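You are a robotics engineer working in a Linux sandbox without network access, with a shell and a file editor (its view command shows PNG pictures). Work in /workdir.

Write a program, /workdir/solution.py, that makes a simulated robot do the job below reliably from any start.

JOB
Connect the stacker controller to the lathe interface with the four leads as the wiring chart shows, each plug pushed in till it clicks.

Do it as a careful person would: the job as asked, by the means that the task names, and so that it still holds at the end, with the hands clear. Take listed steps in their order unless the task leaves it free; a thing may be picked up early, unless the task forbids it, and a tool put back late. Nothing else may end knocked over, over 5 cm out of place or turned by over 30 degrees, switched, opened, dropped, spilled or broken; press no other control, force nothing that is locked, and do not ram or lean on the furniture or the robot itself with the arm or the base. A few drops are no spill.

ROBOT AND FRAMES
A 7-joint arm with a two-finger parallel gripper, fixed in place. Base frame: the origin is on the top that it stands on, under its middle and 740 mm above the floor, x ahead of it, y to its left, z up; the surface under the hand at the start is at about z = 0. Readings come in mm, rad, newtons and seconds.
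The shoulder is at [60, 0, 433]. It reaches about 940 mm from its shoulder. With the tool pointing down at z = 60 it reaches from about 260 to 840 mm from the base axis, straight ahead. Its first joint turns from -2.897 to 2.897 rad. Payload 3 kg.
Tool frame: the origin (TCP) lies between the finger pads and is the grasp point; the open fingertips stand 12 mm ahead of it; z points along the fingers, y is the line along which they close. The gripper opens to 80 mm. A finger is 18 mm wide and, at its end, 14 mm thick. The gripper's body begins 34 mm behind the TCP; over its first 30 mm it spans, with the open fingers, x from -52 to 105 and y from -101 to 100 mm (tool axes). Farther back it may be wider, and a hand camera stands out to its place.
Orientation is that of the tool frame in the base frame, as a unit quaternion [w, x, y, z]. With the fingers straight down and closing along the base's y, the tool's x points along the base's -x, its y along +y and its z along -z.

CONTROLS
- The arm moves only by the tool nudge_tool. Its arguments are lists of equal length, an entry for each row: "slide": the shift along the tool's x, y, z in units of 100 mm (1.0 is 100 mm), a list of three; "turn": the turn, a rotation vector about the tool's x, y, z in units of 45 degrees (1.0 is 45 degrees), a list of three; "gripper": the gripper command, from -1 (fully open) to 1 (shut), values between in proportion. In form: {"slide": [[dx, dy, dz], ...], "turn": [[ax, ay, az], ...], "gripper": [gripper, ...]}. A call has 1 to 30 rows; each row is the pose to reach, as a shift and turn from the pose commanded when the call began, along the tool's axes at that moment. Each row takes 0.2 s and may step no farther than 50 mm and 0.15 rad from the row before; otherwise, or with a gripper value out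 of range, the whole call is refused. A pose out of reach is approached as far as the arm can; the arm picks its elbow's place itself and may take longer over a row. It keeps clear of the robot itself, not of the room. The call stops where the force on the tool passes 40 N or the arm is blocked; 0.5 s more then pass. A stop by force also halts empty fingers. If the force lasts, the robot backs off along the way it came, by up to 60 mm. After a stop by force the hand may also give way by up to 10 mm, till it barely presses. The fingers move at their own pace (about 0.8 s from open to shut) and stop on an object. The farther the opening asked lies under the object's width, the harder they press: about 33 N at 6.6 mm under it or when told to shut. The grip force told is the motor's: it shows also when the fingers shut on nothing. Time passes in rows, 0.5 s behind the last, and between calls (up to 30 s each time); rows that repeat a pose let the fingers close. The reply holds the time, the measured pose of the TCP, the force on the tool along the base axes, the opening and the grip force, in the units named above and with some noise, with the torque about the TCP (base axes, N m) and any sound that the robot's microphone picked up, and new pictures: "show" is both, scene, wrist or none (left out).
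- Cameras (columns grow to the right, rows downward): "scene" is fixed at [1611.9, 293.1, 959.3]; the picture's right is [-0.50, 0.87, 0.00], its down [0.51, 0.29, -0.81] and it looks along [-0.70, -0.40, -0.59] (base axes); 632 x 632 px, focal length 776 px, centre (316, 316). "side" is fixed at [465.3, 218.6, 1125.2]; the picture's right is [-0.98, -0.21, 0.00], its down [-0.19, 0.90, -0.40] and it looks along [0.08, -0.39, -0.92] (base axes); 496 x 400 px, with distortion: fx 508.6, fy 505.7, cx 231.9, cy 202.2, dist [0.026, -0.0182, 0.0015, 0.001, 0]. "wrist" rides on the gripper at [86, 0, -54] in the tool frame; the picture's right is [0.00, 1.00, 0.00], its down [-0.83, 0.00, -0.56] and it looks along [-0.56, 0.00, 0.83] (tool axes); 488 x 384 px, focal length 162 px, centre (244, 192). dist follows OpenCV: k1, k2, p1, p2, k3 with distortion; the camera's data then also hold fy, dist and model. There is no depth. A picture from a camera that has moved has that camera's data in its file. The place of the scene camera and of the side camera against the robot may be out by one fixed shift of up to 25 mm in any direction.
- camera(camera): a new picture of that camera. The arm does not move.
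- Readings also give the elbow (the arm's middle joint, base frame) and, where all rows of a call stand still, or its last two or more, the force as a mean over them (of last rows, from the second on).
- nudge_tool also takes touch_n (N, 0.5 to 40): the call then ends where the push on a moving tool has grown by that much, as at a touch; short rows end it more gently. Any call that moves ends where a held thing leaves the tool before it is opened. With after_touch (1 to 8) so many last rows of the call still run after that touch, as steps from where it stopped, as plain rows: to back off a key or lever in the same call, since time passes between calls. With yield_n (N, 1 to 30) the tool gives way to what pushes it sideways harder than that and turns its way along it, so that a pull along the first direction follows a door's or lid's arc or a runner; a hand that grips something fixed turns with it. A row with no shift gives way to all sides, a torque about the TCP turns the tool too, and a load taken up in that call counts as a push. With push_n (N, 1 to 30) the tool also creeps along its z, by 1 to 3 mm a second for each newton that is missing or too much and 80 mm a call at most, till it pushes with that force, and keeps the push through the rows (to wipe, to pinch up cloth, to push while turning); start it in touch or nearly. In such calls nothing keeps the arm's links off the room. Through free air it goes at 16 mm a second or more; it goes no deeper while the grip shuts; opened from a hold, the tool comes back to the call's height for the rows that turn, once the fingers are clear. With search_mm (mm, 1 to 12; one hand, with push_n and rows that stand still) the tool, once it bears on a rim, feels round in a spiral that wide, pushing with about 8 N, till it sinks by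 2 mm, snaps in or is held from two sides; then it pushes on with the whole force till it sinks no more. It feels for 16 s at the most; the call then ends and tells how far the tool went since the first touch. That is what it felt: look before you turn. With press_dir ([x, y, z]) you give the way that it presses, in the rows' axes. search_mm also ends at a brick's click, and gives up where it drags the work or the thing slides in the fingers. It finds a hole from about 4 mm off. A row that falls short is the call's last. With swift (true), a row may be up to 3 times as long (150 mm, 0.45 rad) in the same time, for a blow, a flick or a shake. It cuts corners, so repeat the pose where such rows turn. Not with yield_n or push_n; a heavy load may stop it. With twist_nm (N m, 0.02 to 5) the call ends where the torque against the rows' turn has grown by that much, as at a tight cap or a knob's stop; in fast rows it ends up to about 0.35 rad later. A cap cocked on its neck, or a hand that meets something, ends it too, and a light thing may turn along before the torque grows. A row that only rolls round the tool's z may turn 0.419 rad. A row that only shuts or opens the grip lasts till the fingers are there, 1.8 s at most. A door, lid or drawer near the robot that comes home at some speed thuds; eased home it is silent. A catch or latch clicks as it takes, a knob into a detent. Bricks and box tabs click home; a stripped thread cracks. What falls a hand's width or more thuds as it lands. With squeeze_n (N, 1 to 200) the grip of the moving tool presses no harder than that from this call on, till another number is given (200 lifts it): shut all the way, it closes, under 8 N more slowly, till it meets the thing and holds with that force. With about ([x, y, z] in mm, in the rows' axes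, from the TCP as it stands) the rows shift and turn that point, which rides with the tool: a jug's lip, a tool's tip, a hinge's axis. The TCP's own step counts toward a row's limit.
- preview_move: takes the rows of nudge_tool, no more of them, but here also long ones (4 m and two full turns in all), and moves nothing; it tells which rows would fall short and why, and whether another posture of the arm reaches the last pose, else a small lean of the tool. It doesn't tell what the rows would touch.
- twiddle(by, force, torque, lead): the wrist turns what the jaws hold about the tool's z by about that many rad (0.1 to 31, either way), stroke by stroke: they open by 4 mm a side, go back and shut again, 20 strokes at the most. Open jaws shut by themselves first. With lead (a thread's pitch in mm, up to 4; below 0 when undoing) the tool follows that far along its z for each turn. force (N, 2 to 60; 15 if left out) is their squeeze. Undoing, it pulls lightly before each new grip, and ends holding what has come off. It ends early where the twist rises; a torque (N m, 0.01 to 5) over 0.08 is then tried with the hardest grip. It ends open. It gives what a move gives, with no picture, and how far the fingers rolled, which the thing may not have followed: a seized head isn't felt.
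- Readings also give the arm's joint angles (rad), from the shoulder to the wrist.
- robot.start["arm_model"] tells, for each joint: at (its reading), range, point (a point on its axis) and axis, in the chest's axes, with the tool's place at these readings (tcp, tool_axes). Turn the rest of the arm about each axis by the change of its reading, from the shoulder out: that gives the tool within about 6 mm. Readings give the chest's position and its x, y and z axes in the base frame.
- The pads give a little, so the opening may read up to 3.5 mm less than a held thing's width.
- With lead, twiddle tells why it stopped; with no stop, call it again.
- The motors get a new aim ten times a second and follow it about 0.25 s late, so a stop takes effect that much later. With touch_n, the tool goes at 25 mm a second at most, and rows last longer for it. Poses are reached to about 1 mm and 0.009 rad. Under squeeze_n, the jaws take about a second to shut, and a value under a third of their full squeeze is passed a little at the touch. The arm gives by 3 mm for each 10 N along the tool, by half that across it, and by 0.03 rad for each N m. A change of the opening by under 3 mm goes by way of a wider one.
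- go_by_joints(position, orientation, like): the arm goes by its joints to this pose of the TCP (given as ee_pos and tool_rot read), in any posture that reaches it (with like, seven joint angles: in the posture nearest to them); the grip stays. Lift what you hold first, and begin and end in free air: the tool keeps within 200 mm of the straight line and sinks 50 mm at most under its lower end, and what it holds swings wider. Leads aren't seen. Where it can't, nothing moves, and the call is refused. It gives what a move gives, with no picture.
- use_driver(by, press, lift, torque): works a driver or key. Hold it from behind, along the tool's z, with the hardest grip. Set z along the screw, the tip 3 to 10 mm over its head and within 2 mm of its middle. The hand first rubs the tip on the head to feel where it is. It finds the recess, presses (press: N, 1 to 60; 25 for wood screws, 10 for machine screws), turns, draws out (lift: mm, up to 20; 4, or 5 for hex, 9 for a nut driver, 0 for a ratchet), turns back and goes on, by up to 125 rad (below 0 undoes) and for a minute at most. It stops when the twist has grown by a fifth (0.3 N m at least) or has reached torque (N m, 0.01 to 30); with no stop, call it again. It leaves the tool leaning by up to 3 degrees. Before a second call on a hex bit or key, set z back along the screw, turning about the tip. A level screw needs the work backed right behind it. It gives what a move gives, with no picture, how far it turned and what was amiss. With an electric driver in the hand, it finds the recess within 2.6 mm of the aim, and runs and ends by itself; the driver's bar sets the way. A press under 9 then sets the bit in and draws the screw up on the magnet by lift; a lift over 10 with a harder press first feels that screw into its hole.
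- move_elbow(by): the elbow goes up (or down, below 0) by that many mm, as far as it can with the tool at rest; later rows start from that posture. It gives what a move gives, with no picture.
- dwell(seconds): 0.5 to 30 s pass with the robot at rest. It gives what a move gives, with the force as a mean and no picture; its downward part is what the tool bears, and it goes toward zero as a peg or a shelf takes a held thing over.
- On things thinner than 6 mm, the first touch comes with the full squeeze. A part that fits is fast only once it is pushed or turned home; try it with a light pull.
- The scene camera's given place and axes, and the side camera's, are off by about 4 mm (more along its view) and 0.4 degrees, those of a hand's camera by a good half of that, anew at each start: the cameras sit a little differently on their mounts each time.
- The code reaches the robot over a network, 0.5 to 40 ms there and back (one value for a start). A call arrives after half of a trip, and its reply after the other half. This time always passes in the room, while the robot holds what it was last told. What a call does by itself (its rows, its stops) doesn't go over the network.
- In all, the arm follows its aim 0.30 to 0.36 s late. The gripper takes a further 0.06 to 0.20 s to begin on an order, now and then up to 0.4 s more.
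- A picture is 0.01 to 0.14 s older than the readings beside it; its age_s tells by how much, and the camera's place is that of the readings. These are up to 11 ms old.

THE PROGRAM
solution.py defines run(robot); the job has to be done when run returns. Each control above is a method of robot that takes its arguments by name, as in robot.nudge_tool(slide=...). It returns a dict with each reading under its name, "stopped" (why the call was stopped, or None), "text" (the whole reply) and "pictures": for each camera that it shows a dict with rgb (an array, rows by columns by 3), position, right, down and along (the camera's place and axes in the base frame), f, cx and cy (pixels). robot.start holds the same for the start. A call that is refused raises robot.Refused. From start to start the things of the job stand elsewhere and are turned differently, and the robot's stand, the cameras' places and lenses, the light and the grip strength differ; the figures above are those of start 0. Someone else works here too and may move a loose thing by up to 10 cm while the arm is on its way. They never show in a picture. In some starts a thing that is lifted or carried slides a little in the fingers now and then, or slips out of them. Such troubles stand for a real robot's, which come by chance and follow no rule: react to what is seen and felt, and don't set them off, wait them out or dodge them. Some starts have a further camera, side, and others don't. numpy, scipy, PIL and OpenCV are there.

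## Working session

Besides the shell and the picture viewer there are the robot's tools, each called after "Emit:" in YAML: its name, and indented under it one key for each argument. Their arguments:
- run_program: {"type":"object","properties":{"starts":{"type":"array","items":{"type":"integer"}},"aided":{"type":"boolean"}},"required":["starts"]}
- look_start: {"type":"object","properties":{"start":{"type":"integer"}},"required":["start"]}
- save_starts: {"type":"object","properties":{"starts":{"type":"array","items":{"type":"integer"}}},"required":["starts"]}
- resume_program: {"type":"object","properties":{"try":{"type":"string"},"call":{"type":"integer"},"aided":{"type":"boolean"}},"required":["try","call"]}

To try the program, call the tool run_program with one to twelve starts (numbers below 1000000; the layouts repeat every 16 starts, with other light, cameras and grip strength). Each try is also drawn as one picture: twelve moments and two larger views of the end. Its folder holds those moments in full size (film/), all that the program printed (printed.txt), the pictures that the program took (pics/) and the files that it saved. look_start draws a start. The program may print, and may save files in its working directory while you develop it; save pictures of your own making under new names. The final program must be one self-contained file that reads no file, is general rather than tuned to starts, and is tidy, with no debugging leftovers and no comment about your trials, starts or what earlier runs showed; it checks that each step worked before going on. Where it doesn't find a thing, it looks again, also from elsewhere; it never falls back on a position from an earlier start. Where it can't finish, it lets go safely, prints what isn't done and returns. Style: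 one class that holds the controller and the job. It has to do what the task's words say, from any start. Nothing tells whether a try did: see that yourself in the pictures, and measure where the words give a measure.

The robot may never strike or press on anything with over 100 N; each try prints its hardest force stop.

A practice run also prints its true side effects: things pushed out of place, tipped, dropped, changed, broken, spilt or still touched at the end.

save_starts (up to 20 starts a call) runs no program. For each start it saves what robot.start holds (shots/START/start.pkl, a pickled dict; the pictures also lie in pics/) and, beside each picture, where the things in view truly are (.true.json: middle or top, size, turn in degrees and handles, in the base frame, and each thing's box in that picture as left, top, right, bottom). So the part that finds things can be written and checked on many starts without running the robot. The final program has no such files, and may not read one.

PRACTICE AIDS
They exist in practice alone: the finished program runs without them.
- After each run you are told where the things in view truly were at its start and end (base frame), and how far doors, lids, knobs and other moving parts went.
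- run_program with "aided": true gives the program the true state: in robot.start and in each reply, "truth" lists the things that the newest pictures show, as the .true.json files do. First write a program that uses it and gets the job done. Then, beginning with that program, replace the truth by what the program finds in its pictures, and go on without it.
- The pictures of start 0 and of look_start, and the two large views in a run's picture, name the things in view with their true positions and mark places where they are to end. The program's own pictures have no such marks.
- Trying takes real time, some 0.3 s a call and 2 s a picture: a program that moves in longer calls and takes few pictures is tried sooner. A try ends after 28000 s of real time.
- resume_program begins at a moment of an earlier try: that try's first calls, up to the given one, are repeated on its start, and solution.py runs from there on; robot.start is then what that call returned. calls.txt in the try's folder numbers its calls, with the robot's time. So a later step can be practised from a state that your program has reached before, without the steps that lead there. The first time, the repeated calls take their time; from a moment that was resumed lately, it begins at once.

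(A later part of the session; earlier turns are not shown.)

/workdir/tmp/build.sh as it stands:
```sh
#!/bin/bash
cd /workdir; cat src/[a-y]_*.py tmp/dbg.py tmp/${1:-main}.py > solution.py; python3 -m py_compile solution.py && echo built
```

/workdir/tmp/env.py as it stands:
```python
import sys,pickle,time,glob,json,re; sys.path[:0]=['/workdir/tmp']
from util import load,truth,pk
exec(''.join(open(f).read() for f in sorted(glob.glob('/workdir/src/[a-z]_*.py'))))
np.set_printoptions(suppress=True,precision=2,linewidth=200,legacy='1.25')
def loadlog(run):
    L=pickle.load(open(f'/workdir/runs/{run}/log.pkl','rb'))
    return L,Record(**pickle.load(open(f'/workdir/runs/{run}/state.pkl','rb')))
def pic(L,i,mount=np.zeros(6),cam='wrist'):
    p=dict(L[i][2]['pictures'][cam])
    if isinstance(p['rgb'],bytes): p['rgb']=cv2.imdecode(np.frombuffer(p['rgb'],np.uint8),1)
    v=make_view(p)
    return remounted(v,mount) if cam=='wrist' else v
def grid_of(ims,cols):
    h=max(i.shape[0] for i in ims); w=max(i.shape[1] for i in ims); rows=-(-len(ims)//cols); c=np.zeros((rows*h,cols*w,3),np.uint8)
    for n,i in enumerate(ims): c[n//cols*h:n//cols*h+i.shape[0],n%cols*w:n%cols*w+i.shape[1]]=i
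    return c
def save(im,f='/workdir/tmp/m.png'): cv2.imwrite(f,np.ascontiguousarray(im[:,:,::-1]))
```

```bash
cd /workdir; cat src/e_room.py; grep -n "^BOX_\|^SOCKET" src/*.py; sed -n 25,45p runs/044_start15/log.txt | cut -c1-220
```

```text
# ---------------------------------------------------------------- poses, and the room that the hand needs
# A pose is [x, y, z, heading, lean, roll]: the TCP, the bearing of the hand's camera side, how far
# the fingers lean that way from straight down, and how far the hand is rolled over to its left.

WRIST_MIDDLE, WRIST_SWING = np.radians(228), np.radians(160)
EASY_SPAN, TIGHT_SPAN = 215.0, 165.0
ROW_TURN = 0.11
FAST, CARRY, SLOW = 40.0, 28.0, 10.0


def make_pose(point, z, heading, lean, roll=0.0):
    """The pose over a point, with the heading counted in the way that the wrist can turn to it."""
    middle = bearing(point - SHOULDER) + WRIST_MIDDLE
    heading = middle + wrap(heading - middle)
    return np.stack(np.broadcast_arrays(point[..., 0], point[..., 1], z, heading, lean, roll), axis=-1)


def stepped(pose, step):
    return pose + np.concatenate([step, np.zeros_like(step)], axis=-1)


def shifted(pose, ahead=0.0, up=0.0, left=0.0):
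    return stepped(pose, ahead * level(pose[3]) + left * level(pose[3] + np.pi / 2) + up * UP)


def raised(pose, z):
    return np.r_[pose[:2], max(pose[2], z), pose[3:]]


def tool_axes(pose):
    ahead, lean, roll = level(pose[..., 3]), pose[..., 4:5], pose[..., 5:]
    up = UP * np.cos(roll) + np.cross(UP, ahead) * np.sin(roll)
    x = ahead * np.cos(lean) + up * np.sin(lean)
    z = ahead * np.sin(lean) - up * np.cos(lean)
    return np.stack([x, np.cross(z, x), z], axis=-1)


def line(start, goal, step, bulge=0.0):
    """Rows that lead from start to goal, bowed away from the robot by bulge."""
    way = goal - start
    count = max((np.linalg.norm(way[:3]) + np.pi * bulge) / step, np.linalg.norm(way[3:]) / ROW_TURN)
    shares = np.linspace(0, 1, int(count) + 2)[1:, None]
    rows = start + shares * way
    rows[:, :3] += bulge * np.sin(np.pi * shares) * level(bearing((start + goal)[:3] / 2 - SHOULDER))
    return rows


def through(start, stops, step):
    """Rows that lead from start through all the stops."""
    return np.vstack([line(a, b, step) for a, b in zip([start, *stops], stops)])


def shell_points(*ranges):
    """Points on the surface of a block, given as (from, to, count) along each axis."""
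    points = np.stack(np.meshgrid(*[np.linspace(*r) for r in ranges]), axis=-1).reshape(-1, 3)
    return points[((points == points.min(axis=0)) | (points == points.max(axis=0))).any(axis=1)]


HAND_POINTS = np.vstack([shell_points((-9, 9, 2), (-28, 28, 5), (-24, 12, 3)),
                         shell_points((-31, 31, 4), (-101, 101, 13), (-100, -34, 3)),
                         shell_points((-52, -40, 2), (-20, 20, 3), (-95, -45, 2)),
                         shell_points((50, 99, 3), (-22, 22, 3), (-90, -46, 2)),
                         shell_points((-55, 55, 3), (-55, 55, 3), (-260, -130, 3))])


def block(corner, axes, size, rim=0.0):
    """An obstacle that spans size along the three axes from its corner, and a rounded rim more."""
    axes, half = np.column_stack(axes), np.array(size) / 2
    return Record(middle=corner + axes @ half, axes=axes, half=half, rim=rim)


def upright_block(foot, facing, depth, width, height):
    """An obstacle behind the middle of its front lower edge; with a depth below 0, before it."""
    across = level(facing + np.pi / 2)
    return block(foot - across * width / 2, [-np.sign(depth) * level(facing), across, UP], [abs(depth), width, height])


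ROBOT_BLOCKS = [block(np.array([-160, -130, 0]), np.eye(3), [320, 350, 100]),
                block(np.array([-40, 0, 0]), np.eye(3), [100, 0, 450], rim=78),
                block(np.array([-45, 130, 0]), np.eye(3), [90, 90, 1100])]


def distance_to(points, obstacles):
    """How far the points are from the nearest obstacle; below 0 inside one."""
    nearest = np.full(points.shape[:-1], np.inf)
    for obstacle in obstacles:
        out = np.abs((points - obstacle.middle) @ obstacle.axes) - obstacle.half
        away = np.linalg.norm(np.maximum(out, 0), axis=-1) + np.minimum(out.max(axis=-1), 0)
        nearest = np.minimum(nearest, away - obstacle.rim)
    return nearest


def hand_clearance(places, axes, obstacles):
    return distance_to(places[..., None, :] + HAND_POINTS @ np.swapaxes(axes, -1, -2), obstacles).min(axis=-1)


def clearance(poses, obstacles):
    return hand_clearance(poses[..., :3], tool_axes(poses), obstacles)


def reach_margin(poses, nearest=EASY_SPAN):
    """Roughly how far the poses lie inside the arm's reach and the wrist's swing."""
    z = tool_axes(poses)[..., 2]
    to_shoulder = SHOULDER - (poses[..., :3] - 210 * z)
    along = (to_shoulder * z).sum(axis=-1)
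    span = np.hypot(np.sqrt((to_shoulder ** 2).sum(axis=-1) - along ** 2) - 88, along)
    swing = np.abs(poses[..., 3] - bearing(poses[..., :3] - SHOULDER) - WRIST_MIDDLE)
    return np.min([span - nearest, 705 - span, 200 * (WRIST_SWING - swing)], axis=0)


def hidden(eye, points, obstacles):
    """Which points the obstacles hide from the eye."""
    found = np.zeros(points.shape[:-1], bool)
    for obstacle in obstacles:
        start, way = (eye - obstacle.middle) @ obstacle.axes, (points - eye) @ obstacle.axes + 1e-9
        first, second = (-obstacle.half - 4 - start) / way, (obstacle.half + 4 - start) / way
        enter, leave = np.minimum(first, second).max(axis=-1), np.maximum(first, second).min(axis=-1)
        found |= (enter < leave) & (enter < 1) & (leave > 0)
    return found
src/b_box.py:5:SOCKET_Z, SOCKET_PITCH = 50.0, 50.0
src/b_box.py:6:SOCKET_STEPS = np.arange(4) - 1.5
src/b_box.py:7:BOX_WIDTH, BOX_DEPTH, BOX_HEIGHT = 226.0, 100.0, 100.0
src/g_job.py:12:BOX_LOOKS = [(0, 140, 90, 45), (0, 140, 10, 45), (0, 200, 50, 34), (180, 200, 50, 34), (0, 140, 170, 45),
= best_pairing [[1, 3, 0, 2], 4.26] (0.0s)
= best_pairing [[1, 3, 0, 2], 1.32] (0.0s)
> see_leads
   #18 nudge 11  t 45.6 [439.0, 448.4, 216.0] F [0.1, -0.5, 0.3] w 22.0 j [ 0.8  0.5  0.2  2.  -0.7  0.9 -0.9]  
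   #19 camera pic 19
   #20 nudge 9  t 48.1 [259.3, 314.0, 215.7] F [-0.3, -1.2, 0.1] w 22.0 j [ 0.9  0.   0.3  2.7 -0.7  0.8 -0.6]  
   #21 camera pic 21
= see_leads [{colour=red seated=[] ends=[{rear=[771.  390.3   7. ] axis=<37.5,0.0> seen=True}, {rear=[382.5  46.    7. ] axis=<-135.0,0.0> seen=True}]}, {colour=yellow seated=[] ends=[{rear=[276.5 -65.8   7. ] axis=<-135
   #22 nudge 17  t 56.0 [374.7, 200.1, 149.9] F [-0.5, 0.2, -0.2] w 22.0 j [ 0.6  0.2 -0.   2.8  0.   0.2 -0.1]  
   #23 nudge 17  t 60.1 [474.5, 98.2, 55.6] F [-0.5, 0.4, -0.4] w 22.0 j [ 0.9  0.8 -0.3  2.5  0.8 -0.2  0.7]  
@ PLAN 1 yellow sweep cost 239 [475.8  99.   15.6 135.  -24.    0. ] top 16
> take
   #24 camera pic 24
! take there is no room for the fingers at the yellow lead
! plan there is no room for the fingers at the yellow lead
> recover
   #25 nudge 6  t 62.0 [460.0, 115.1, 101.2] F [-0.1, 1.1, 0.2] w 22.0 j [ 1.2  0.7 -0.5  2.6  0.9 -0.1  0.7]  
> see_leads
   #26 nudge 17  t 66.1 [354.2, 217.2, 163.1] F [0.0, -0.2, -0.1] w 22.0 j [ 0.7  0.2 -0.   2.8 -0.   0.3 -0.2]  
   #27 nudge 16  t 69.9 [259.6, 312.5, 214.9] F [1.0, -0.1, 0.2] w 22.0 j [ 0.9  0.   0.2  2.7 -0.7  0.8 -0.6]  
   #28 camera pic 28
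```

```bash
cd /workdir; tmp/build.sh main; ls tmp/*.py | tr '\n' ' '; cat tmp/ph.py
```

```text
built
tmp/body.py tmp/body_end.py tmp/body_shed.py tmp/col.py tmp/collect.py tmp/conf.py tmp/dbg.py tmp/e1.py tmp/e10.py tmp/e2.py tmp/e3.py tmp/e4.py tmp/e5.py tmp/e6.py tmp/e7.py tmp/e8.py tmp/e9.py tmp/edit.py tmp/ent.py tmp/ent2.py tmp/env.py tmp/final.py tmp/gaps.py tmp/landed.py tmp/lib.py tmp/main.py tmp/main_plate.py tmp/main_survey.py tmp/main_t.py tmp/main_x.py tmp/maps.py tmp/mkres.py tmp/mont.py tmp/odd.py tmp/ph.py tmp/pics.py tmp/q3.py tmp/res.py tmp/sh1.py tmp/sh2.py tmp/short.py tmp/surv_eval.py tmp/survey.py tmp/t1.py tmp/t_aim.py tmp/t_aim2.py tmp/t_area.py tmp/t_box.py tmp/t_chart.py tmp/t_f2.py tmp/t_f3.py tmp/t_f4.py tmp/t_f5.py tmp/t_feas.py tmp/t_hand.py tmp/t_ik.py tmp/t_layouts.py tmp/t_leads.py tmp/t_plan.py tmp/t_shape.py tmp/t_stand.py tmp/t_stand2.py tmp/t_tow.py tmp/t_trace.py tmp/tow2.py tmp/util.py tmp/why.py tmp/why_p.py exec(open('/workdir/tmp/env.py').read())
# every insertion: how low the plug was held, the highest force, and whether it clicked
rows=[]
for d in sorted(glob.glob('/workdir/runs/03[2489]_start*')+glob.glob('/workdir/runs/04*_start*')):
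    t=open(d+'/log.txt').read()
    for m in re.finditer(r'HELD tip \[([^\]]*)\] rear \[([^\]]*)\]\n> enter(.*?)> push_home(.*?)= push_home (\w+)',t,re.S):
        if 'HELD' in m[3]: continue
        F=[np.linalg.norm(eval(x)) for x in re.findall(r' F (\[[^\]]*\])',m[4])]
        rows.append((d[-12:],eval(m[1])[2],max(F),len(F),'snap' in m[4]+m[3],m[5]))
low=[r for r in rows if r[1]<-11.5]; hi=[r for r in rows if r[1]>=-11.5]
for name,R in (('low',low),('normal',hi)): print(name,len(R),'no snap',sum(not r[4] for r in R),'second push',sum(r[3]>2 for r in R),'F',np.percentile([r[2] for r in R],[50,90,100]))
for r in rows:
    if not r[4] or r[3]>2: print(r)
```

Emit:
run_program:
  starts: [110,111,112,113,114,115,116,117,118,119,120,121]

```text
start 110: the program ran to its end; ended at 665 s after 233 calls; force stops 0; side effects: none; picture: runs/045_start110/film.png
truly, at the start (base frame, mm): yellow lead middle [544.0, 201.0, 4.0]; yellow plug middle [696.0, 440.0, 7.0], turned -35.0 degrees; yellow plug middle [397.0, -42.0, 7.0], turned -35.0 degrees; blue lead middle [400.0, 271.0, 3.0]; blue plug middle [599.0, 475.0, 7.0], turned -43.0 degrees; blue plug middle [201.0, 68.0, 7.0], turned -43.0 degrees; red lead middle [523.0, 197.0, 3.0]; red plug middle [728.0, 389.0, 7.0], turned -44.0 degrees; red plug middle [343.0, -21.0, 7.0], turned -34.0 degrees; green lead middle [420.0, 127.0, 3.0]; green plug middle [606.0, 342.0, 7.0], turned -39.0 degrees; green plug middle [234.0, -89.0, 7.0], turned -40.0 degrees
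truly, at the end (base frame, mm): yellow lead middle [496.0, 205.0, 23.0]; yellow plug middle [703.0, 230.0, 50.0], turned -109.0 degrees; yellow plug middle [476.0, 4.0, 49.0], turned -137.0 degrees; blue lead middle [455.0, 147.0, 26.0]; blue plug middle [668.0, 195.0, 50.0], turned 15.0 degrees; blue plug middle [406.0, -67.0, 50.0], turned 58.0 degrees; red lead middle [489.0, 217.0, 21.0]; red plug middle [633.0, 159.0, 50.0], turned 71.0 degrees; red plug middle [512.0, 39.0, 50.0], turned 163.0 degrees; green lead middle [425.0, 148.0, 25.0]; green plug middle [597.0, 124.0, 50.0], turned 34.0 degrees; green plug middle [441.0, -31.0, 51.0], turned -91.0 degrees
All four leads are connected as the chart shows.
steps 9
real 781 calls 233

start 111: the program ran to its end; ended at 782 s after 261 calls; force stops 0; side effects: none; picture: runs/045_start111/film.png
truly, at the start (base frame, mm): yellow lead middle [470.0, 103.0, 3.0]; yellow plug middle [682.0, 294.0, 7.0], turned -48.0 degrees; yellow plug middle [257.0, -86.0, 7.0], turned -47.0 degrees; blue lead middle [505.0, 281.0, 6.0]; blue plug middle [729.0, 452.0, 7.0], turned 121.0 degrees; blue plug middle [261.0, 145.0, 7.0], turned -78.0 degrees; red lead middle [575.0, 216.0, 3.0]; red plug middle [788.0, 405.0, 7.0], turned -47.0 degrees; red plug middle [362.0, 27.0, 7.0], turned -45.0 degrees; green lead middle [397.0, 238.0, 3.0]; green plug middle [599.0, 437.0, 7.0], turned -49.0 degrees; green plug middle [186.0, 50.0, 7.0], turned -58.0 degrees
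truly, at the end (base frame, mm): yellow lead middle [460.0, 240.0, 21.0]; yellow plug middle [667.0, 266.0, 49.0], turned -132.0 degrees; yellow plug middle [442.0, 39.0, 50.0], turned 136.0 degrees; blue lead middle [420.0, 182.0, 29.0]; blue plug middle [632.0, 230.0, 49.0], turned 46.0 degrees; blue plug middle [371.0, -31.0, 49.0], turned 45.0 degrees; red lead middle [434.0, 236.0, 20.0]; red plug middle [597.0, 195.0, 50.0], turned 40.0 degrees; red plug middle [477.0, 75.0, 50.0], turned -163.0 degrees; green lead middle [387.0, 183.0, 26.0]; green plug middle [562.0, 160.0, 50.0], turned 9.0 degrees; green plug middle [406.0, 4.0, 50.0], turned 32.0 degrees
All four leads are connected as the chart shows.
steps 9
real 807 calls 261

start 112: the program ran to its end; ended at 701 s after 246 calls; force stops 0; side effects: none; picture: runs/045_start112/film.png
truly, at the start (base frame, mm): yellow lead middle [552.0, -181.0, 3.0]; yellow plug middle [830.0, -125.0, 7.0], turned -86.0 degrees; yellow plug middle [271.0, -225.0, 7.0], turned -80.0 degrees; blue lead middle [540.0, -149.0, 5.0]; blue plug middle [818.0, -208.0, 7.0], turned -95.0 degrees; blue plug middle [260.0, -97.0, 7.0], turned -96.0 degrees; red lead middle [399.0, -287.0, 3.0]; red plug middle [682.0, -308.0, 7.0], turned -93.0 degrees; red plug middle [115.0, -266.0, 7.0], turned -93.0 degrees; green lead middle [432.0, -138.0, 3.0]; green plug middle [712.0, -127.0, 7.0], turned -95.0 degrees; green plug middle [151.0, -136.0, 7.0], turned -101.0 degrees
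truly, at the end (base frame, mm): yellow lead middle [496.0, -207.0, 22.0]; yellow plug middle [660.0, -334.0, 50.0], turned -19.0 degrees; yellow plug middle [340.0, -334.0, 50.0], turned 13.0 degrees; blue lead middle [422.0, -217.0, 30.0]; blue plug middle [610.0, -334.0, 51.0], turned 179.0 degrees; blue plug middle [240.0, -334.0, 50.0], turned 180.0 degrees; red lead middle [457.0, -193.0, 29.0]; red plug middle [560.0, -334.0, 50.0], turned 179.0 degrees; red plug middle [390.0, -334.0, 50.0], turned 159.0 degrees; green lead middle [413.0, -196.0, 21.0]; green plug middle [510.0, -334.0, 50.0], turned -34.0 degrees; green plug middle [290.0, -334.0, 50.0], turned 144.0 degrees
Trying again: the lead slipped out of the fingers.
Trying again: the lead slipped out of the fingers.
All four leads are connected as the chart shows.
steps 11
real 779 calls 246

start 113: the program ran to its end; ended at 671 s after 227 calls; force stops 0; side effects: none; picture: runs/045_start113/film.png
truly, at the start (base frame, mm): yellow lead middle [337.0, 304.0, 3.0]; yellow plug middle [364.0, 586.0, 7.0], turned -4.0 degrees; yellow plug middle [311.0, 23.0, 7.0], turned 0.0 degrees; blue lead middle [197.0, 308.0, 4.0]; blue plug middle [164.0, 556.0, 7.0], turned 153.0 degrees; blue plug middle [266.0, 53.0, 7.0], turned -10.0 degrees; red lead middle [300.0, 409.0, 4.0]; red plug middle [268.0, 690.0, 7.0], turned 8.0 degrees; red plug middle [339.0, 128.0, 7.0], turned -2.0 degrees; green lead middle [202.0, 327.0, 3.0]; green plug middle [202.0, 611.0, 7.0], turned 0.0 degrees; green plug middle [192.0, 44.0, 7.0], turned -1.0 degrees
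truly, at the end (base frame, mm): yellow lead middle [256.0, 449.0, 21.0]; yellow plug middle [385.0, 610.0, 50.0], turned -86.0 degrees; yellow plug middle [383.0, 290.0, 51.0], turned -49.0 degrees; blue lead middle [269.0, 374.0, 29.0]; blue plug middle [385.0, 560.0, 50.0], turned 90.0 degrees; blue plug middle [384.0, 190.0, 50.0], turned 89.0 degrees; red lead middle [240.0, 424.0, 23.0]; red plug middle [385.0, 510.0, 50.0], turned 90.0 degrees; red plug middle [385.0, 340.0, 50.0], turned 90.0 degrees; green lead middle [245.0, 354.0, 25.0]; green plug middle [385.0, 460.0, 50.0], turned -27.0 degrees; green plug middle [385.0, 240.0, 50.0], turned -112.0 degrees
All four leads are connected as the chart shows.
steps 9
real 735 calls 227

start 114: the program ran to its end; ended at 724 s after 227 calls; force stops 0; side effects: none; picture: runs/045_start114/film.png
truly, at the start (base frame, mm): yellow lead middle [401.0, -244.0, 3.0]; yellow plug middle [686.0, -233.0, 7.0], turned -86.0 degrees; yellow plug middle [117.0, -255.0, 7.0], turned -86.0 degrees; blue lead middle [361.0, -168.0, 3.0]; blue plug middle [644.0, -153.0, 7.0], turned -78.0 degrees; blue plug middle [78.0, -165.0, 7.0], turned -89.0 degrees; red lead middle [342.0, -344.0, 3.0]; red plug middle [626.0, -356.0, 7.0], turned -92.0 degrees; red plug middle [57.0, -331.0, 7.0], turned -91.0 degrees; green lead middle [385.0, -205.0, 7.0]; green plug middle [650.0, -114.0, 7.0], turned 116.0 degrees; green plug middle [108.0, -212.0, 7.0], turned -104.0 degrees
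truly, at the end (base frame, mm): yellow lead middle [391.0, -256.0, 22.0]; yellow plug middle [559.0, -384.0, 51.0], turned 36.0 degrees; yellow plug middle [240.0, -384.0, 49.0], turned 120.0 degrees; blue lead middle [334.0, -278.0, 27.0]; blue plug middle [509.0, -384.0, 50.0], turned 1.0 degrees; blue plug middle [140.0, -385.0, 50.0], turned 26.0 degrees; red lead middle [334.0, -248.0, 26.0]; red plug middle [460.0, -384.0, 49.0], turned -179.0 degrees; red plug middle [290.0, -384.0, 49.0], turned 110.0 degrees; green lead middle [353.0, -270.0, 38.0]; green plug middle [410.0, -385.0, 50.0], turned -6.0 degrees; green plug middle [190.0, -384.0, 50.0], turned -1.0 degrees
All four leads are connected as the chart shows.
steps 10
real 797 calls 227

start 115: the program ran to its end; ended at 612 s after 224 calls; force stops 0; side effects: none; picture: runs/045_start115/film.png
truly, at the start (base frame, mm): yellow lead middle [455.0, -315.0, 3.0]; yellow plug middle [739.0, -304.0, 7.0], turned -87.0 degrees; yellow plug middle [171.0, -326.0, 7.0], turned -86.0 degrees; blue lead middle [515.0, -64.0, 3.0]; blue plug middle [799.0, -54.0, 7.0], turned -87.0 degrees; blue plug middle [230.0, -74.0, 7.0], turned -87.0 degrees; red lead middle [322.0, -304.0, 3.0]; red plug middle [606.0, -292.0, 7.0], turned -87.0 degrees; red plug middle [37.0, -316.0, 7.0], turned -86.0 degrees; green lead middle [449.0, -153.0, 3.0]; green plug middle [732.0, -122.0, 7.0], turned -82.0 degrees; green plug middle [166.0, -185.0, 7.0], turned -83.0 degrees
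truly, at the end (base frame, mm): yellow lead middle [447.0, -207.0, 21.0]; yellow plug middle [610.0, -335.0, 50.0], turned -13.0 degrees; yellow plug middle [290.0, -334.0, 50.0], turned -99.0 degrees; blue lead middle [376.0, -218.0, 30.0]; blue plug middle [560.0, -335.0, 50.0], turned -26.0 degrees; blue plug middle [190.0, -335.0, 50.0], turned -6.0 degrees; red lead middle [419.0, -189.0, 22.0]; red plug middle [510.0, -335.0, 50.0], turned -2.0 degrees; red plug middle [340.0, -335.0, 50.0], turned 9.0 degrees; green lead middle [384.0, -202.0, 26.0]; green plug middle [460.0, -335.0, 50.0], turned 15.0 degrees; green plug middle [240.0, -335.0, 50.0], turned 179.0 degrees
All four leads are connected as the chart shows.
steps 9
real 642 calls 224

start 116: the program ran to its end; ended at 664 s after 232 calls; force stops 0; side effects: none; picture: runs/045_start116/film.png
truly, at the start (base frame, mm): yellow lead middle [434.0, -309.0, 4.0]; yellow plug middle [712.0, -327.0, 7.0], turned -83.0 degrees; yellow plug middle [155.0, -275.0, 7.0], turned -88.0 degrees; blue lead middle [405.0, -129.0, 3.0]; blue plug middle [689.0, -108.0, 7.0], turned -85.0 degrees; blue plug middle [121.0, -150.0, 7.0], turned -85.0 degrees; red lead middle [408.0, -286.0, 3.0]; red plug middle [683.0, -247.0, 7.0], turned -92.0 degrees; red plug middle [135.0, -332.0, 7.0], turned -94.0 degrees; green lead middle [283.0, -181.0, 3.0]; green plug middle [562.0, -127.0, 7.0], turned -66.0 degrees; green plug middle [4.0, -236.0, 7.0], turned -78.0 degrees
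truly, at the end (base frame, mm): yellow lead middle [397.0, -257.0, 22.0]; yellow plug middle [560.0, -385.0, 50.0], turned -167.0 degrees; yellow plug middle [240.0, -385.0, 50.0], turned 174.0 degrees; blue lead middle [304.0, -301.0, 39.0]; blue plug middle [510.0, -385.0, 50.0], turned -62.0 degrees; blue plug middle [140.0, -385.0, 50.0], turned 179.0 degrees; red lead middle [375.0, -239.0, 22.0]; red plug middle [460.0, -385.0, 50.0], turned -72.0 degrees; red plug middle [290.0, -385.0, 50.0], turned 180.0 degrees; green lead middle [345.0, -261.0, 33.0]; green plug middle [410.0, -385.0, 50.0], turned 0.0 degrees; green plug middle [190.0, -385.0, 50.0], turned 0.0 degrees
All four leads are connected as the chart shows.
steps 10
real 672 calls 232

start 117: the program ran to its end; ended at 659 s after 248 calls; force stops 0; side effects: none; picture: runs/045_start117/film.png
truly, at the start (base frame, mm): yellow lead middle [350.0, -206.0, 3.0]; yellow plug middle [634.0, -190.0, 7.0], turned -86.0 degrees; yellow plug middle [66.0, -221.0, 7.0], turned -85.0 degrees; blue lead middle [572.0, -9.0, 3.0]; blue plug middle [855.0, 20.0, 7.0], turned -83.0 degrees; blue plug middle [289.0, -39.0, 7.0], turned -83.0 degrees; red lead middle [552.0, -238.0, 3.0]; red plug middle [836.0, -234.0, 7.0], turned -88.0 degrees; red plug middle [267.0, -242.0, 7.0], turned -88.0 degrees; green lead middle [554.0, -109.0, 3.0]; green plug middle [837.0, -82.0, 7.0], turned -83.0 degrees; green plug middle [270.0, -137.0, 7.0], turned -83.0 degrees
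truly, at the end (base frame, mm): yellow lead middle [501.0, -155.0, 26.0]; yellow plug middle [660.0, -285.0, 50.0], turned -162.0 degrees; yellow plug middle [340.0, -285.0, 50.0], turned 56.0 degrees; blue lead middle [426.0, -168.0, 29.0]; blue plug middle [610.0, -285.0, 50.0], turned -175.0 degrees; blue plug middle [240.0, -285.0, 50.0], turned 166.0 degrees; red lead middle [480.0, -140.0, 19.0]; red plug middle [560.0, -284.0, 49.0], turned -21.0 degrees; red plug middle [390.0, -285.0, 50.0], turned 28.0 degrees; green lead middle [401.0, -146.0, 21.0]; green plug middle [510.0, -285.0, 50.0], turned -150.0 degrees; green plug middle [290.0, -285.0, 50.0], turned 85.0 degrees
Trying again: the fingers landed on something.
All four leads are connected as the chart shows.
steps 11
real 709 calls 248

start 118: the program ran to its end; ended at 607 s after 223 calls; force stops 0; side effects: none; picture: runs/045_start118/film.png
truly, at the start (base frame, mm): yellow lead middle [569.0, -137.0, 3.0]; yellow plug middle [842.0, -193.0, 7.0], turned -95.0 degrees; yellow plug middle [294.0, -98.0, 7.0], turned -84.0 degrees; blue lead middle [458.0, 39.0, 3.0]; blue plug middle [743.0, 42.0, 7.0], turned -89.0 degrees; blue plug middle [174.0, 37.0, 7.0], turned -89.0 degrees; red lead middle [415.0, -152.0, 4.0]; red plug middle [698.0, -123.0, 7.0], turned -93.0 degrees; red plug middle [132.0, -171.0, 7.0], turned -82.0 degrees; green lead middle [472.0, -49.0, 3.0]; green plug middle [756.0, -55.0, 7.0], turned -90.0 degrees; green plug middle [187.0, -44.0, 7.0], turned -90.0 degrees
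truly, at the end (base frame, mm): yellow lead middle [508.0, -110.0, 24.0]; yellow plug middle [660.0, -234.0, 50.0], turned -93.0 degrees; yellow plug middle [340.0, -234.0, 50.0], turned 179.0 degrees; blue lead middle [426.0, -119.0, 25.0]; blue plug middle [610.0, -234.0, 50.0], turned -13.0 degrees; blue plug middle [240.0, -234.0, 50.0], turned 56.0 degrees; red lead middle [443.0, -99.0, 35.0]; red plug middle [560.0, -234.0, 50.0], turned -158.0 degrees; red plug middle [390.0, -234.0, 50.0], turned 46.0 degrees; green lead middle [402.0, -95.0, 23.0]; green plug middle [510.0, -234.0, 50.0], turned -149.0 degrees; green plug middle [290.0, -234.0, 50.0], turned -146.0 degrees
All four leads are connected as the chart shows.
steps 9
real 623 calls 223

start 119: the program ran to its end; ended at 829 s after 290 calls; force stops 0; side effects: none; picture: runs/045_start119/film.png
truly, at the start (base frame, mm): yellow lead middle [444.0, -225.0, 3.0]; yellow plug middle [729.0, -221.0, 7.0], turned -88.0 degrees; yellow plug middle [160.0, -228.0, 7.0], turned -88.0 degrees; blue lead middle [525.0, 11.0, 3.0]; blue plug middle [805.0, -37.0, 7.0], turned -99.0 degrees; blue plug middle [244.0, 59.0, 7.0], turned -99.0 degrees; red lead middle [508.0, -106.0, 3.0]; red plug middle [792.0, -120.0, 7.0], turned -92.0 degrees; red plug middle [224.0, -91.0, 7.0], turned -92.0 degrees; green lead middle [336.0, -144.0, 3.0]; green plug middle [621.0, -133.0, 7.0], turned -86.0 degrees
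truly, at the end (base frame, mm): yellow lead middle [450.0, -108.0, 20.0]; yellow plug middle [610.0, -235.0, 50.0], turned -23.0 degrees; yellow plug middle [290.0, -235.0, 50.0], turned 131.0 degrees; blue lead middle [377.0, -119.0, 24.0]; blue plug middle [560.0, -235.0, 50.0], turned -118.0 degrees; blue plug middle [190.0, -234.0, 51.0], turned -11.0 degrees; red lead middle [435.0, -90.0, 24.0]; red plug middle [510.0, -235.0, 50.0], turned 148.0 degrees; red plug middle [340.0, -235.0, 50.0], turned -60.0 degrees; green lead middle [309.0, -123.0, 33.0]; green plug middle [460.0, -235.0, 50.0], turned 180.0 degrees; green plug middle [240.0, -235.0, 50.0], turned 180.0 degrees
Trying again: the arm fell short: out of reach.
All four leads are connected as the chart shows.
steps 12
real 816 calls 290

start 120: the program ran to its end; ended at 901 s after 313 calls; force stops 0; side effects: none; picture: runs/045_start120/film.png
truly, at the start (base frame, mm): yellow lead middle [472.0, -287.0, 3.0]; yellow plug middle [756.0, -301.0, 7.0], turned -93.0 degrees; yellow plug middle [189.0, -290.0, 7.0], turned -89.0 degrees; blue lead middle [472.0, -58.0, 3.0]; blue plug middle [752.0, -113.0, 7.0], turned -100.0 degrees; blue plug middle [193.0, -4.0, 7.0], turned -100.0 degrees; red lead middle [327.0, -278.0, 5.0]; red plug middle [552.0, -131.0, 7.0], turned -42.0 degrees; red plug middle [52.0, -314.0, 7.0], turned -88.0 degrees; green lead middle [318.0, -225.0, 3.0]; green plug middle [602.0, -241.0, 7.0], turned -92.0 degrees; green plug middle [34.0, -211.0, 7.0], turned -92.0 degrees
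truly, at the end (base frame, mm): yellow lead middle [452.0, -206.0, 24.0]; yellow plug middle [610.0, -335.0, 49.0], turned -38.0 degrees; yellow plug middle [290.0, -335.0, 50.0], turned -114.0 degrees; blue lead middle [387.0, -227.0, 26.0]; blue plug middle [560.0, -335.0, 50.0], turned -158.0 degrees; blue plug middle [190.0, -335.0, 50.0], turned 99.0 degrees; red lead middle [476.0, -251.0, 22.0]; red plug middle [510.0, -335.0, 50.0], turned 180.0 degrees; red plug middle [340.0, -335.0, 50.0], turned 153.0 degrees; green lead middle [349.0, -197.0, 20.0]; green plug middle [460.0, -335.0, 50.0], turned -175.0 degrees; green plug middle [240.0, -335.0, 50.0], turned 0.0 degrees
All four leads are connected as the chart shows.
steps 13
real 912 calls 313

start 121: the program ran to its end; ended at 723 s after 286 calls; force stops 0; side effects: none; picture: runs/045_start121/film.png
truly, at the start (base frame, mm): yellow lead middle [470.0, -247.0, 4.0]; yellow plug middle [749.0, -295.0, 7.0], turned -91.0 degrees; yellow plug middle [191.0, -207.0, 7.0], turned -88.0 degrees; blue lead middle [492.0, -105.0, 3.0]; blue plug middle [776.0, -95.0, 7.0], turned -87.0 degrees; blue plug middle [207.0, -116.0, 7.0], turned -87.0 degrees; red lead middle [500.0, -201.0, 4.0]; red plug middle [782.0, -182.0, 7.0], turned -81.0 degrees; red plug middle [233.0, -152.0, 7.0], turned 179.0 degrees; green lead middle [371.0, -249.0, 5.0]; green plug middle [643.0, -176.0, 8.0], turned -155.0 degrees; green plug middle [89.0, -260.0, 7.0], turned -94.0 degrees
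truly, at the end (base frame, mm): yellow lead middle [449.0, -206.0, 24.0]; yellow plug middle [610.0, -334.0, 50.0], turned -18.0 degrees; yellow plug middle [290.0, -334.0, 50.0], turned 180.0 degrees; blue lead middle [381.0, -221.0, 27.0]; blue plug middle [560.0, -334.0, 50.0], turned -8.0 degrees; blue plug middle [190.0, -334.0, 50.0], turned 21.0 degrees; red lead middle [459.0, -200.0, 25.0]; red plug middle [510.0, -334.0, 50.0], turned -136.0 degrees; red plug middle [340.0, -334.0, 50.0], turned 142.0 degrees; green lead middle [388.0, -237.0, 27.0]; green plug middle [460.0, -334.0, 51.0], turned 177.0 degrees; green plug middle [240.0, -334.0, 50.0], turned 166.0 degrees
Trying again: the lead caught on something.
All four leads are connected as the chart shows.
steps 12
real 773 calls 286
```

```bash
cd /workdir; for d in runs/045_start*; do echo $d snaps $(grep -c "snap" $d/log.txt) pops $(grep -c "pop" $d/log.txt) maxF $(python3 - <<E
import re,numpy as np
t=open('$d/log.txt').read()
print(round(max(np.linalg.norm(eval(x)) for x in re.findall(r' F (\[[^\]]*\])',t)),1))
E
); done; for s in 119 120 121; do echo == $s; grep "@ PLAN\|! plan\|press_again" runs/045_start$s/log.txt | cut -c1-150; done; grep -B8 -A8 "! plan the arm fell" runs/045_start119/log.txt | cut -c1-200
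```

```text
runs/045_start110 snaps 8 pops 0 maxF 23.1
runs/045_start111 snaps 8 pops 0 maxF 31.2
runs/045_start112 snaps 8 pops 0 maxF 22.0
runs/045_start113 snaps 8 pops 0 maxF 28.9
runs/045_start114 snaps 8 pops 0 maxF 23.0
runs/045_start115 snaps 8 pops 0 maxF 21.9
runs/045_start116 snaps 8 pops 0 maxF 23.4
runs/045_start117 snaps 8 pops 0 maxF 23.5
runs/045_start118 snaps 8 pops 0 maxF 24.9
runs/045_start119 snaps 8 pops 0 maxF 22.8
runs/045_start120 snaps 8 pops 0 maxF 31.1
runs/045_start121 snaps 8 pops 0 maxF 22.6
== 119
@ PLAN 1 yellow shift cost 109 [ 721.1 -221.    13.   360.     0.     0. ] top 78
@ PLAN 3 yellow stacker cost 326 [ 775.1 -166.9   15.7  360.    25.     0. ] top 260
@ PLAN 5 green shift cost 121 [ 552.1 -133.    13.   356.     0.     0. ] top 78
@ PLAN 7 yellow lathe cost 94 [ 358.8 -124.3   15.7  225.    25.     0. ] top 110
@ PLAN 9 blue stacker cost 336 [801.1 -34.9  15.7 360.   25.    0. ] top 119
@ PLAN 11 blue lathe cost 30 [209.1  67.   16.  180.   35.    0. ] top 110
! plan the arm fell short: out of reach
@ PLAN 13 blue shift cost 219 [298.1 -61.8  15.7 196.5  25.    0. ] top 81
@ PLAN 15 blue lathe cost 14 [385.1  29.3  15.7 195.   25.    0. ] top 110
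@ PLAN 17 green stacker cost 368 [766.   -4.   15.7 277.5  25.    0. ] top 440
@ PLAN 19 green lathe cost 12 [523.3  47.6  15.7 322.5  25.    0. ] top 110
@ PLAN 21 red stacker cost 380 [ 789.1 -120.8   15.7  352.5   25.     0. ] top 440
@ PLAN 23 red lathe cost 9 [452.6  43.9  15.7 240.   25.    0. ] top 119
== 120
@ PLAN 1 yellow shift cost 130 [ 750.2 -299.4   17.3  352.5    0.    10. ] top 82
@ PLAN 3 red lathe cost 196 [  54.2 -313.1   15.7  180.    25.     0. ] top 119
@ PLAN 5 red stacker cost 7 [ 565.5 -120.4   15.7   97.5   25.     0. ] top 119
@ PLAN 7 blue stacker cost 339 [ 744.3 -109.4   15.7  352.5   25.     0. ] top 119
@ PLAN 9 blue lathe cost 11 [296.4 -25.   15.7 195.   25.    0. ] top 110
@ PLAN 11 green shift cost 171 [ 174.6 -208.4   13.   152.     0.     0. ] top 78
@ PLAN 13 yellow shift cost 336 [ 784.3 -231.6   15.7  360.    25.     0. ] top 81
@ PLAN 15 green shift cost 295 [  56.4 -259.5   13.   147.5    0.     0. ] top 78
@ PLAN 17 green lathe cost 263 [   6.  -257.7   16.   142.5   35.     0. ] top 440
@ PLAN 19 green stacker cost 96 [ 389.3 -152.3   15.7  270.    25.     0. ] top 119
@ PLAN 21 yellow shift cost 362 [ 814.3 -203.6   15.7  360.    25.     0. ] top 81
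@ PLAN 23 yellow stacker cost 277 [ 828.3 -167.6   15.7  360.    25.     0. ] top 440
@ PLAN 25 yellow lathe cost 11 [ 539.5 -102.4   15.7  262.5   25.     0. ] top 119
> press_again
== 121
@ PLAN 1 green shift cost 114 [  94.7 -261.1   13.   172.5    0.     0. ] top 78
@ PLAN 3 yellow stacker cost 228 [ 746.7 -296.7   15.7  352.5   25.     0. ] top 180
@ PLAN 5 yellow lathe cost 6 [ 210.6 -200.9   15.7  180.    25.     0. ] top 119
@ PLAN 7 green lathe cost 317 [  22.7 -260.9   15.7  187.5   25.     0. ] top 110
! plan the lead caught on something
@ PLAN 9 blue stacker cost 353 [772.6 -94.8  15.7 360.   25.    0. ] top 260
@ PLAN 11 blue lathe cost 10 [360.4 -88.3  15.7 217.5  25.    0. ] top 110
@ PLAN 13 red lathe cost 347 [ 216.6 -147.1   16.   172.5   35.     0. ] top 119
@ PLAN 15 red stacker cost 12 [ 810.6 -186.8   15.7  360.    25.     0. ] top 119
@ PLAN 17 green shift cost 399 [  16.7 -264.9   13.   187.5    0.     0. ] top 78
@ PLAN 19 green lathe cost 412 [  26.7 -298.9   15.7  187.5   25.     0. ] top 110
@ PLAN 21 green shift cost 144 [ 462.7 -211.9   15.7  242.5   25.     0. ] top 81
@ PLAN 23 green stacker cost 7 [ 453.6 -113.9   15.7   90.    25.     0. ] top 119
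   #134 camera pic 134
= fit_plug {rear=[233.9  67.5   7. ] axis=<-176.2,0.0>} (0.1s)
   #135 nudge 4  t 361.1 [215.5, 65.8, 33.6] F [-0.4, 0.5, -0.4] w 22.1 j [-0.   0.6  0.2  2.8 -0.2  0.3  0.3]  
   #136 nudge 2  t 362.2 [214.5, 66.4, 34.4] F [-0.6, -0.4, 0.4] w 22.1 j [-0.   0.6  0.2  2.8 -0.2  0.3  0.3]  
   #137 nudge 2  t 363.3 [215.4, 65.8, 33.6] F [0.1, 0.3, 0.0] w 22.1 j [-0.   0.6  0.2  2.8 -0.2  0.3  0.3]  
   #138 nudge 13 {'touch_n': 3} t 366.6 [215.6, 66.4, 17.3] F [0.1, 0.0, 0.2] w 22.1 j [-0.   0.7  0.2  2.8 -0.2  0.3  0.3]  
   #139 nudge 3  t 368.4 [215.7, 66.5, 17.3] F [0.1, -0.3, -0.1] w 12.8 j [-0.   0.7  0.2  2.8 -0.2  0.3  0.3]  
   #140 nudge 22 {'touch_n': 5.0} t 384.5 [191.4, -177.9, 59.3] F [-0.3, 0.9, -0.7] w 12.8 j [-0.3  0.5 -0.3  2.8 -2.3  0.6  0.2]  
! plan the arm fell short: out of reach
> recover
= depth_in -35.60 (0.0s)
= depth_in -36.34 (0.0s)
= depth_in -35.60 (0.0s)
= depth_in -36.34 (0.0s)
= depth_in -35.60 (0.0s)
= depth_in -36.34 (0.0s)
= depth_in -35.60 (0.0s)
```

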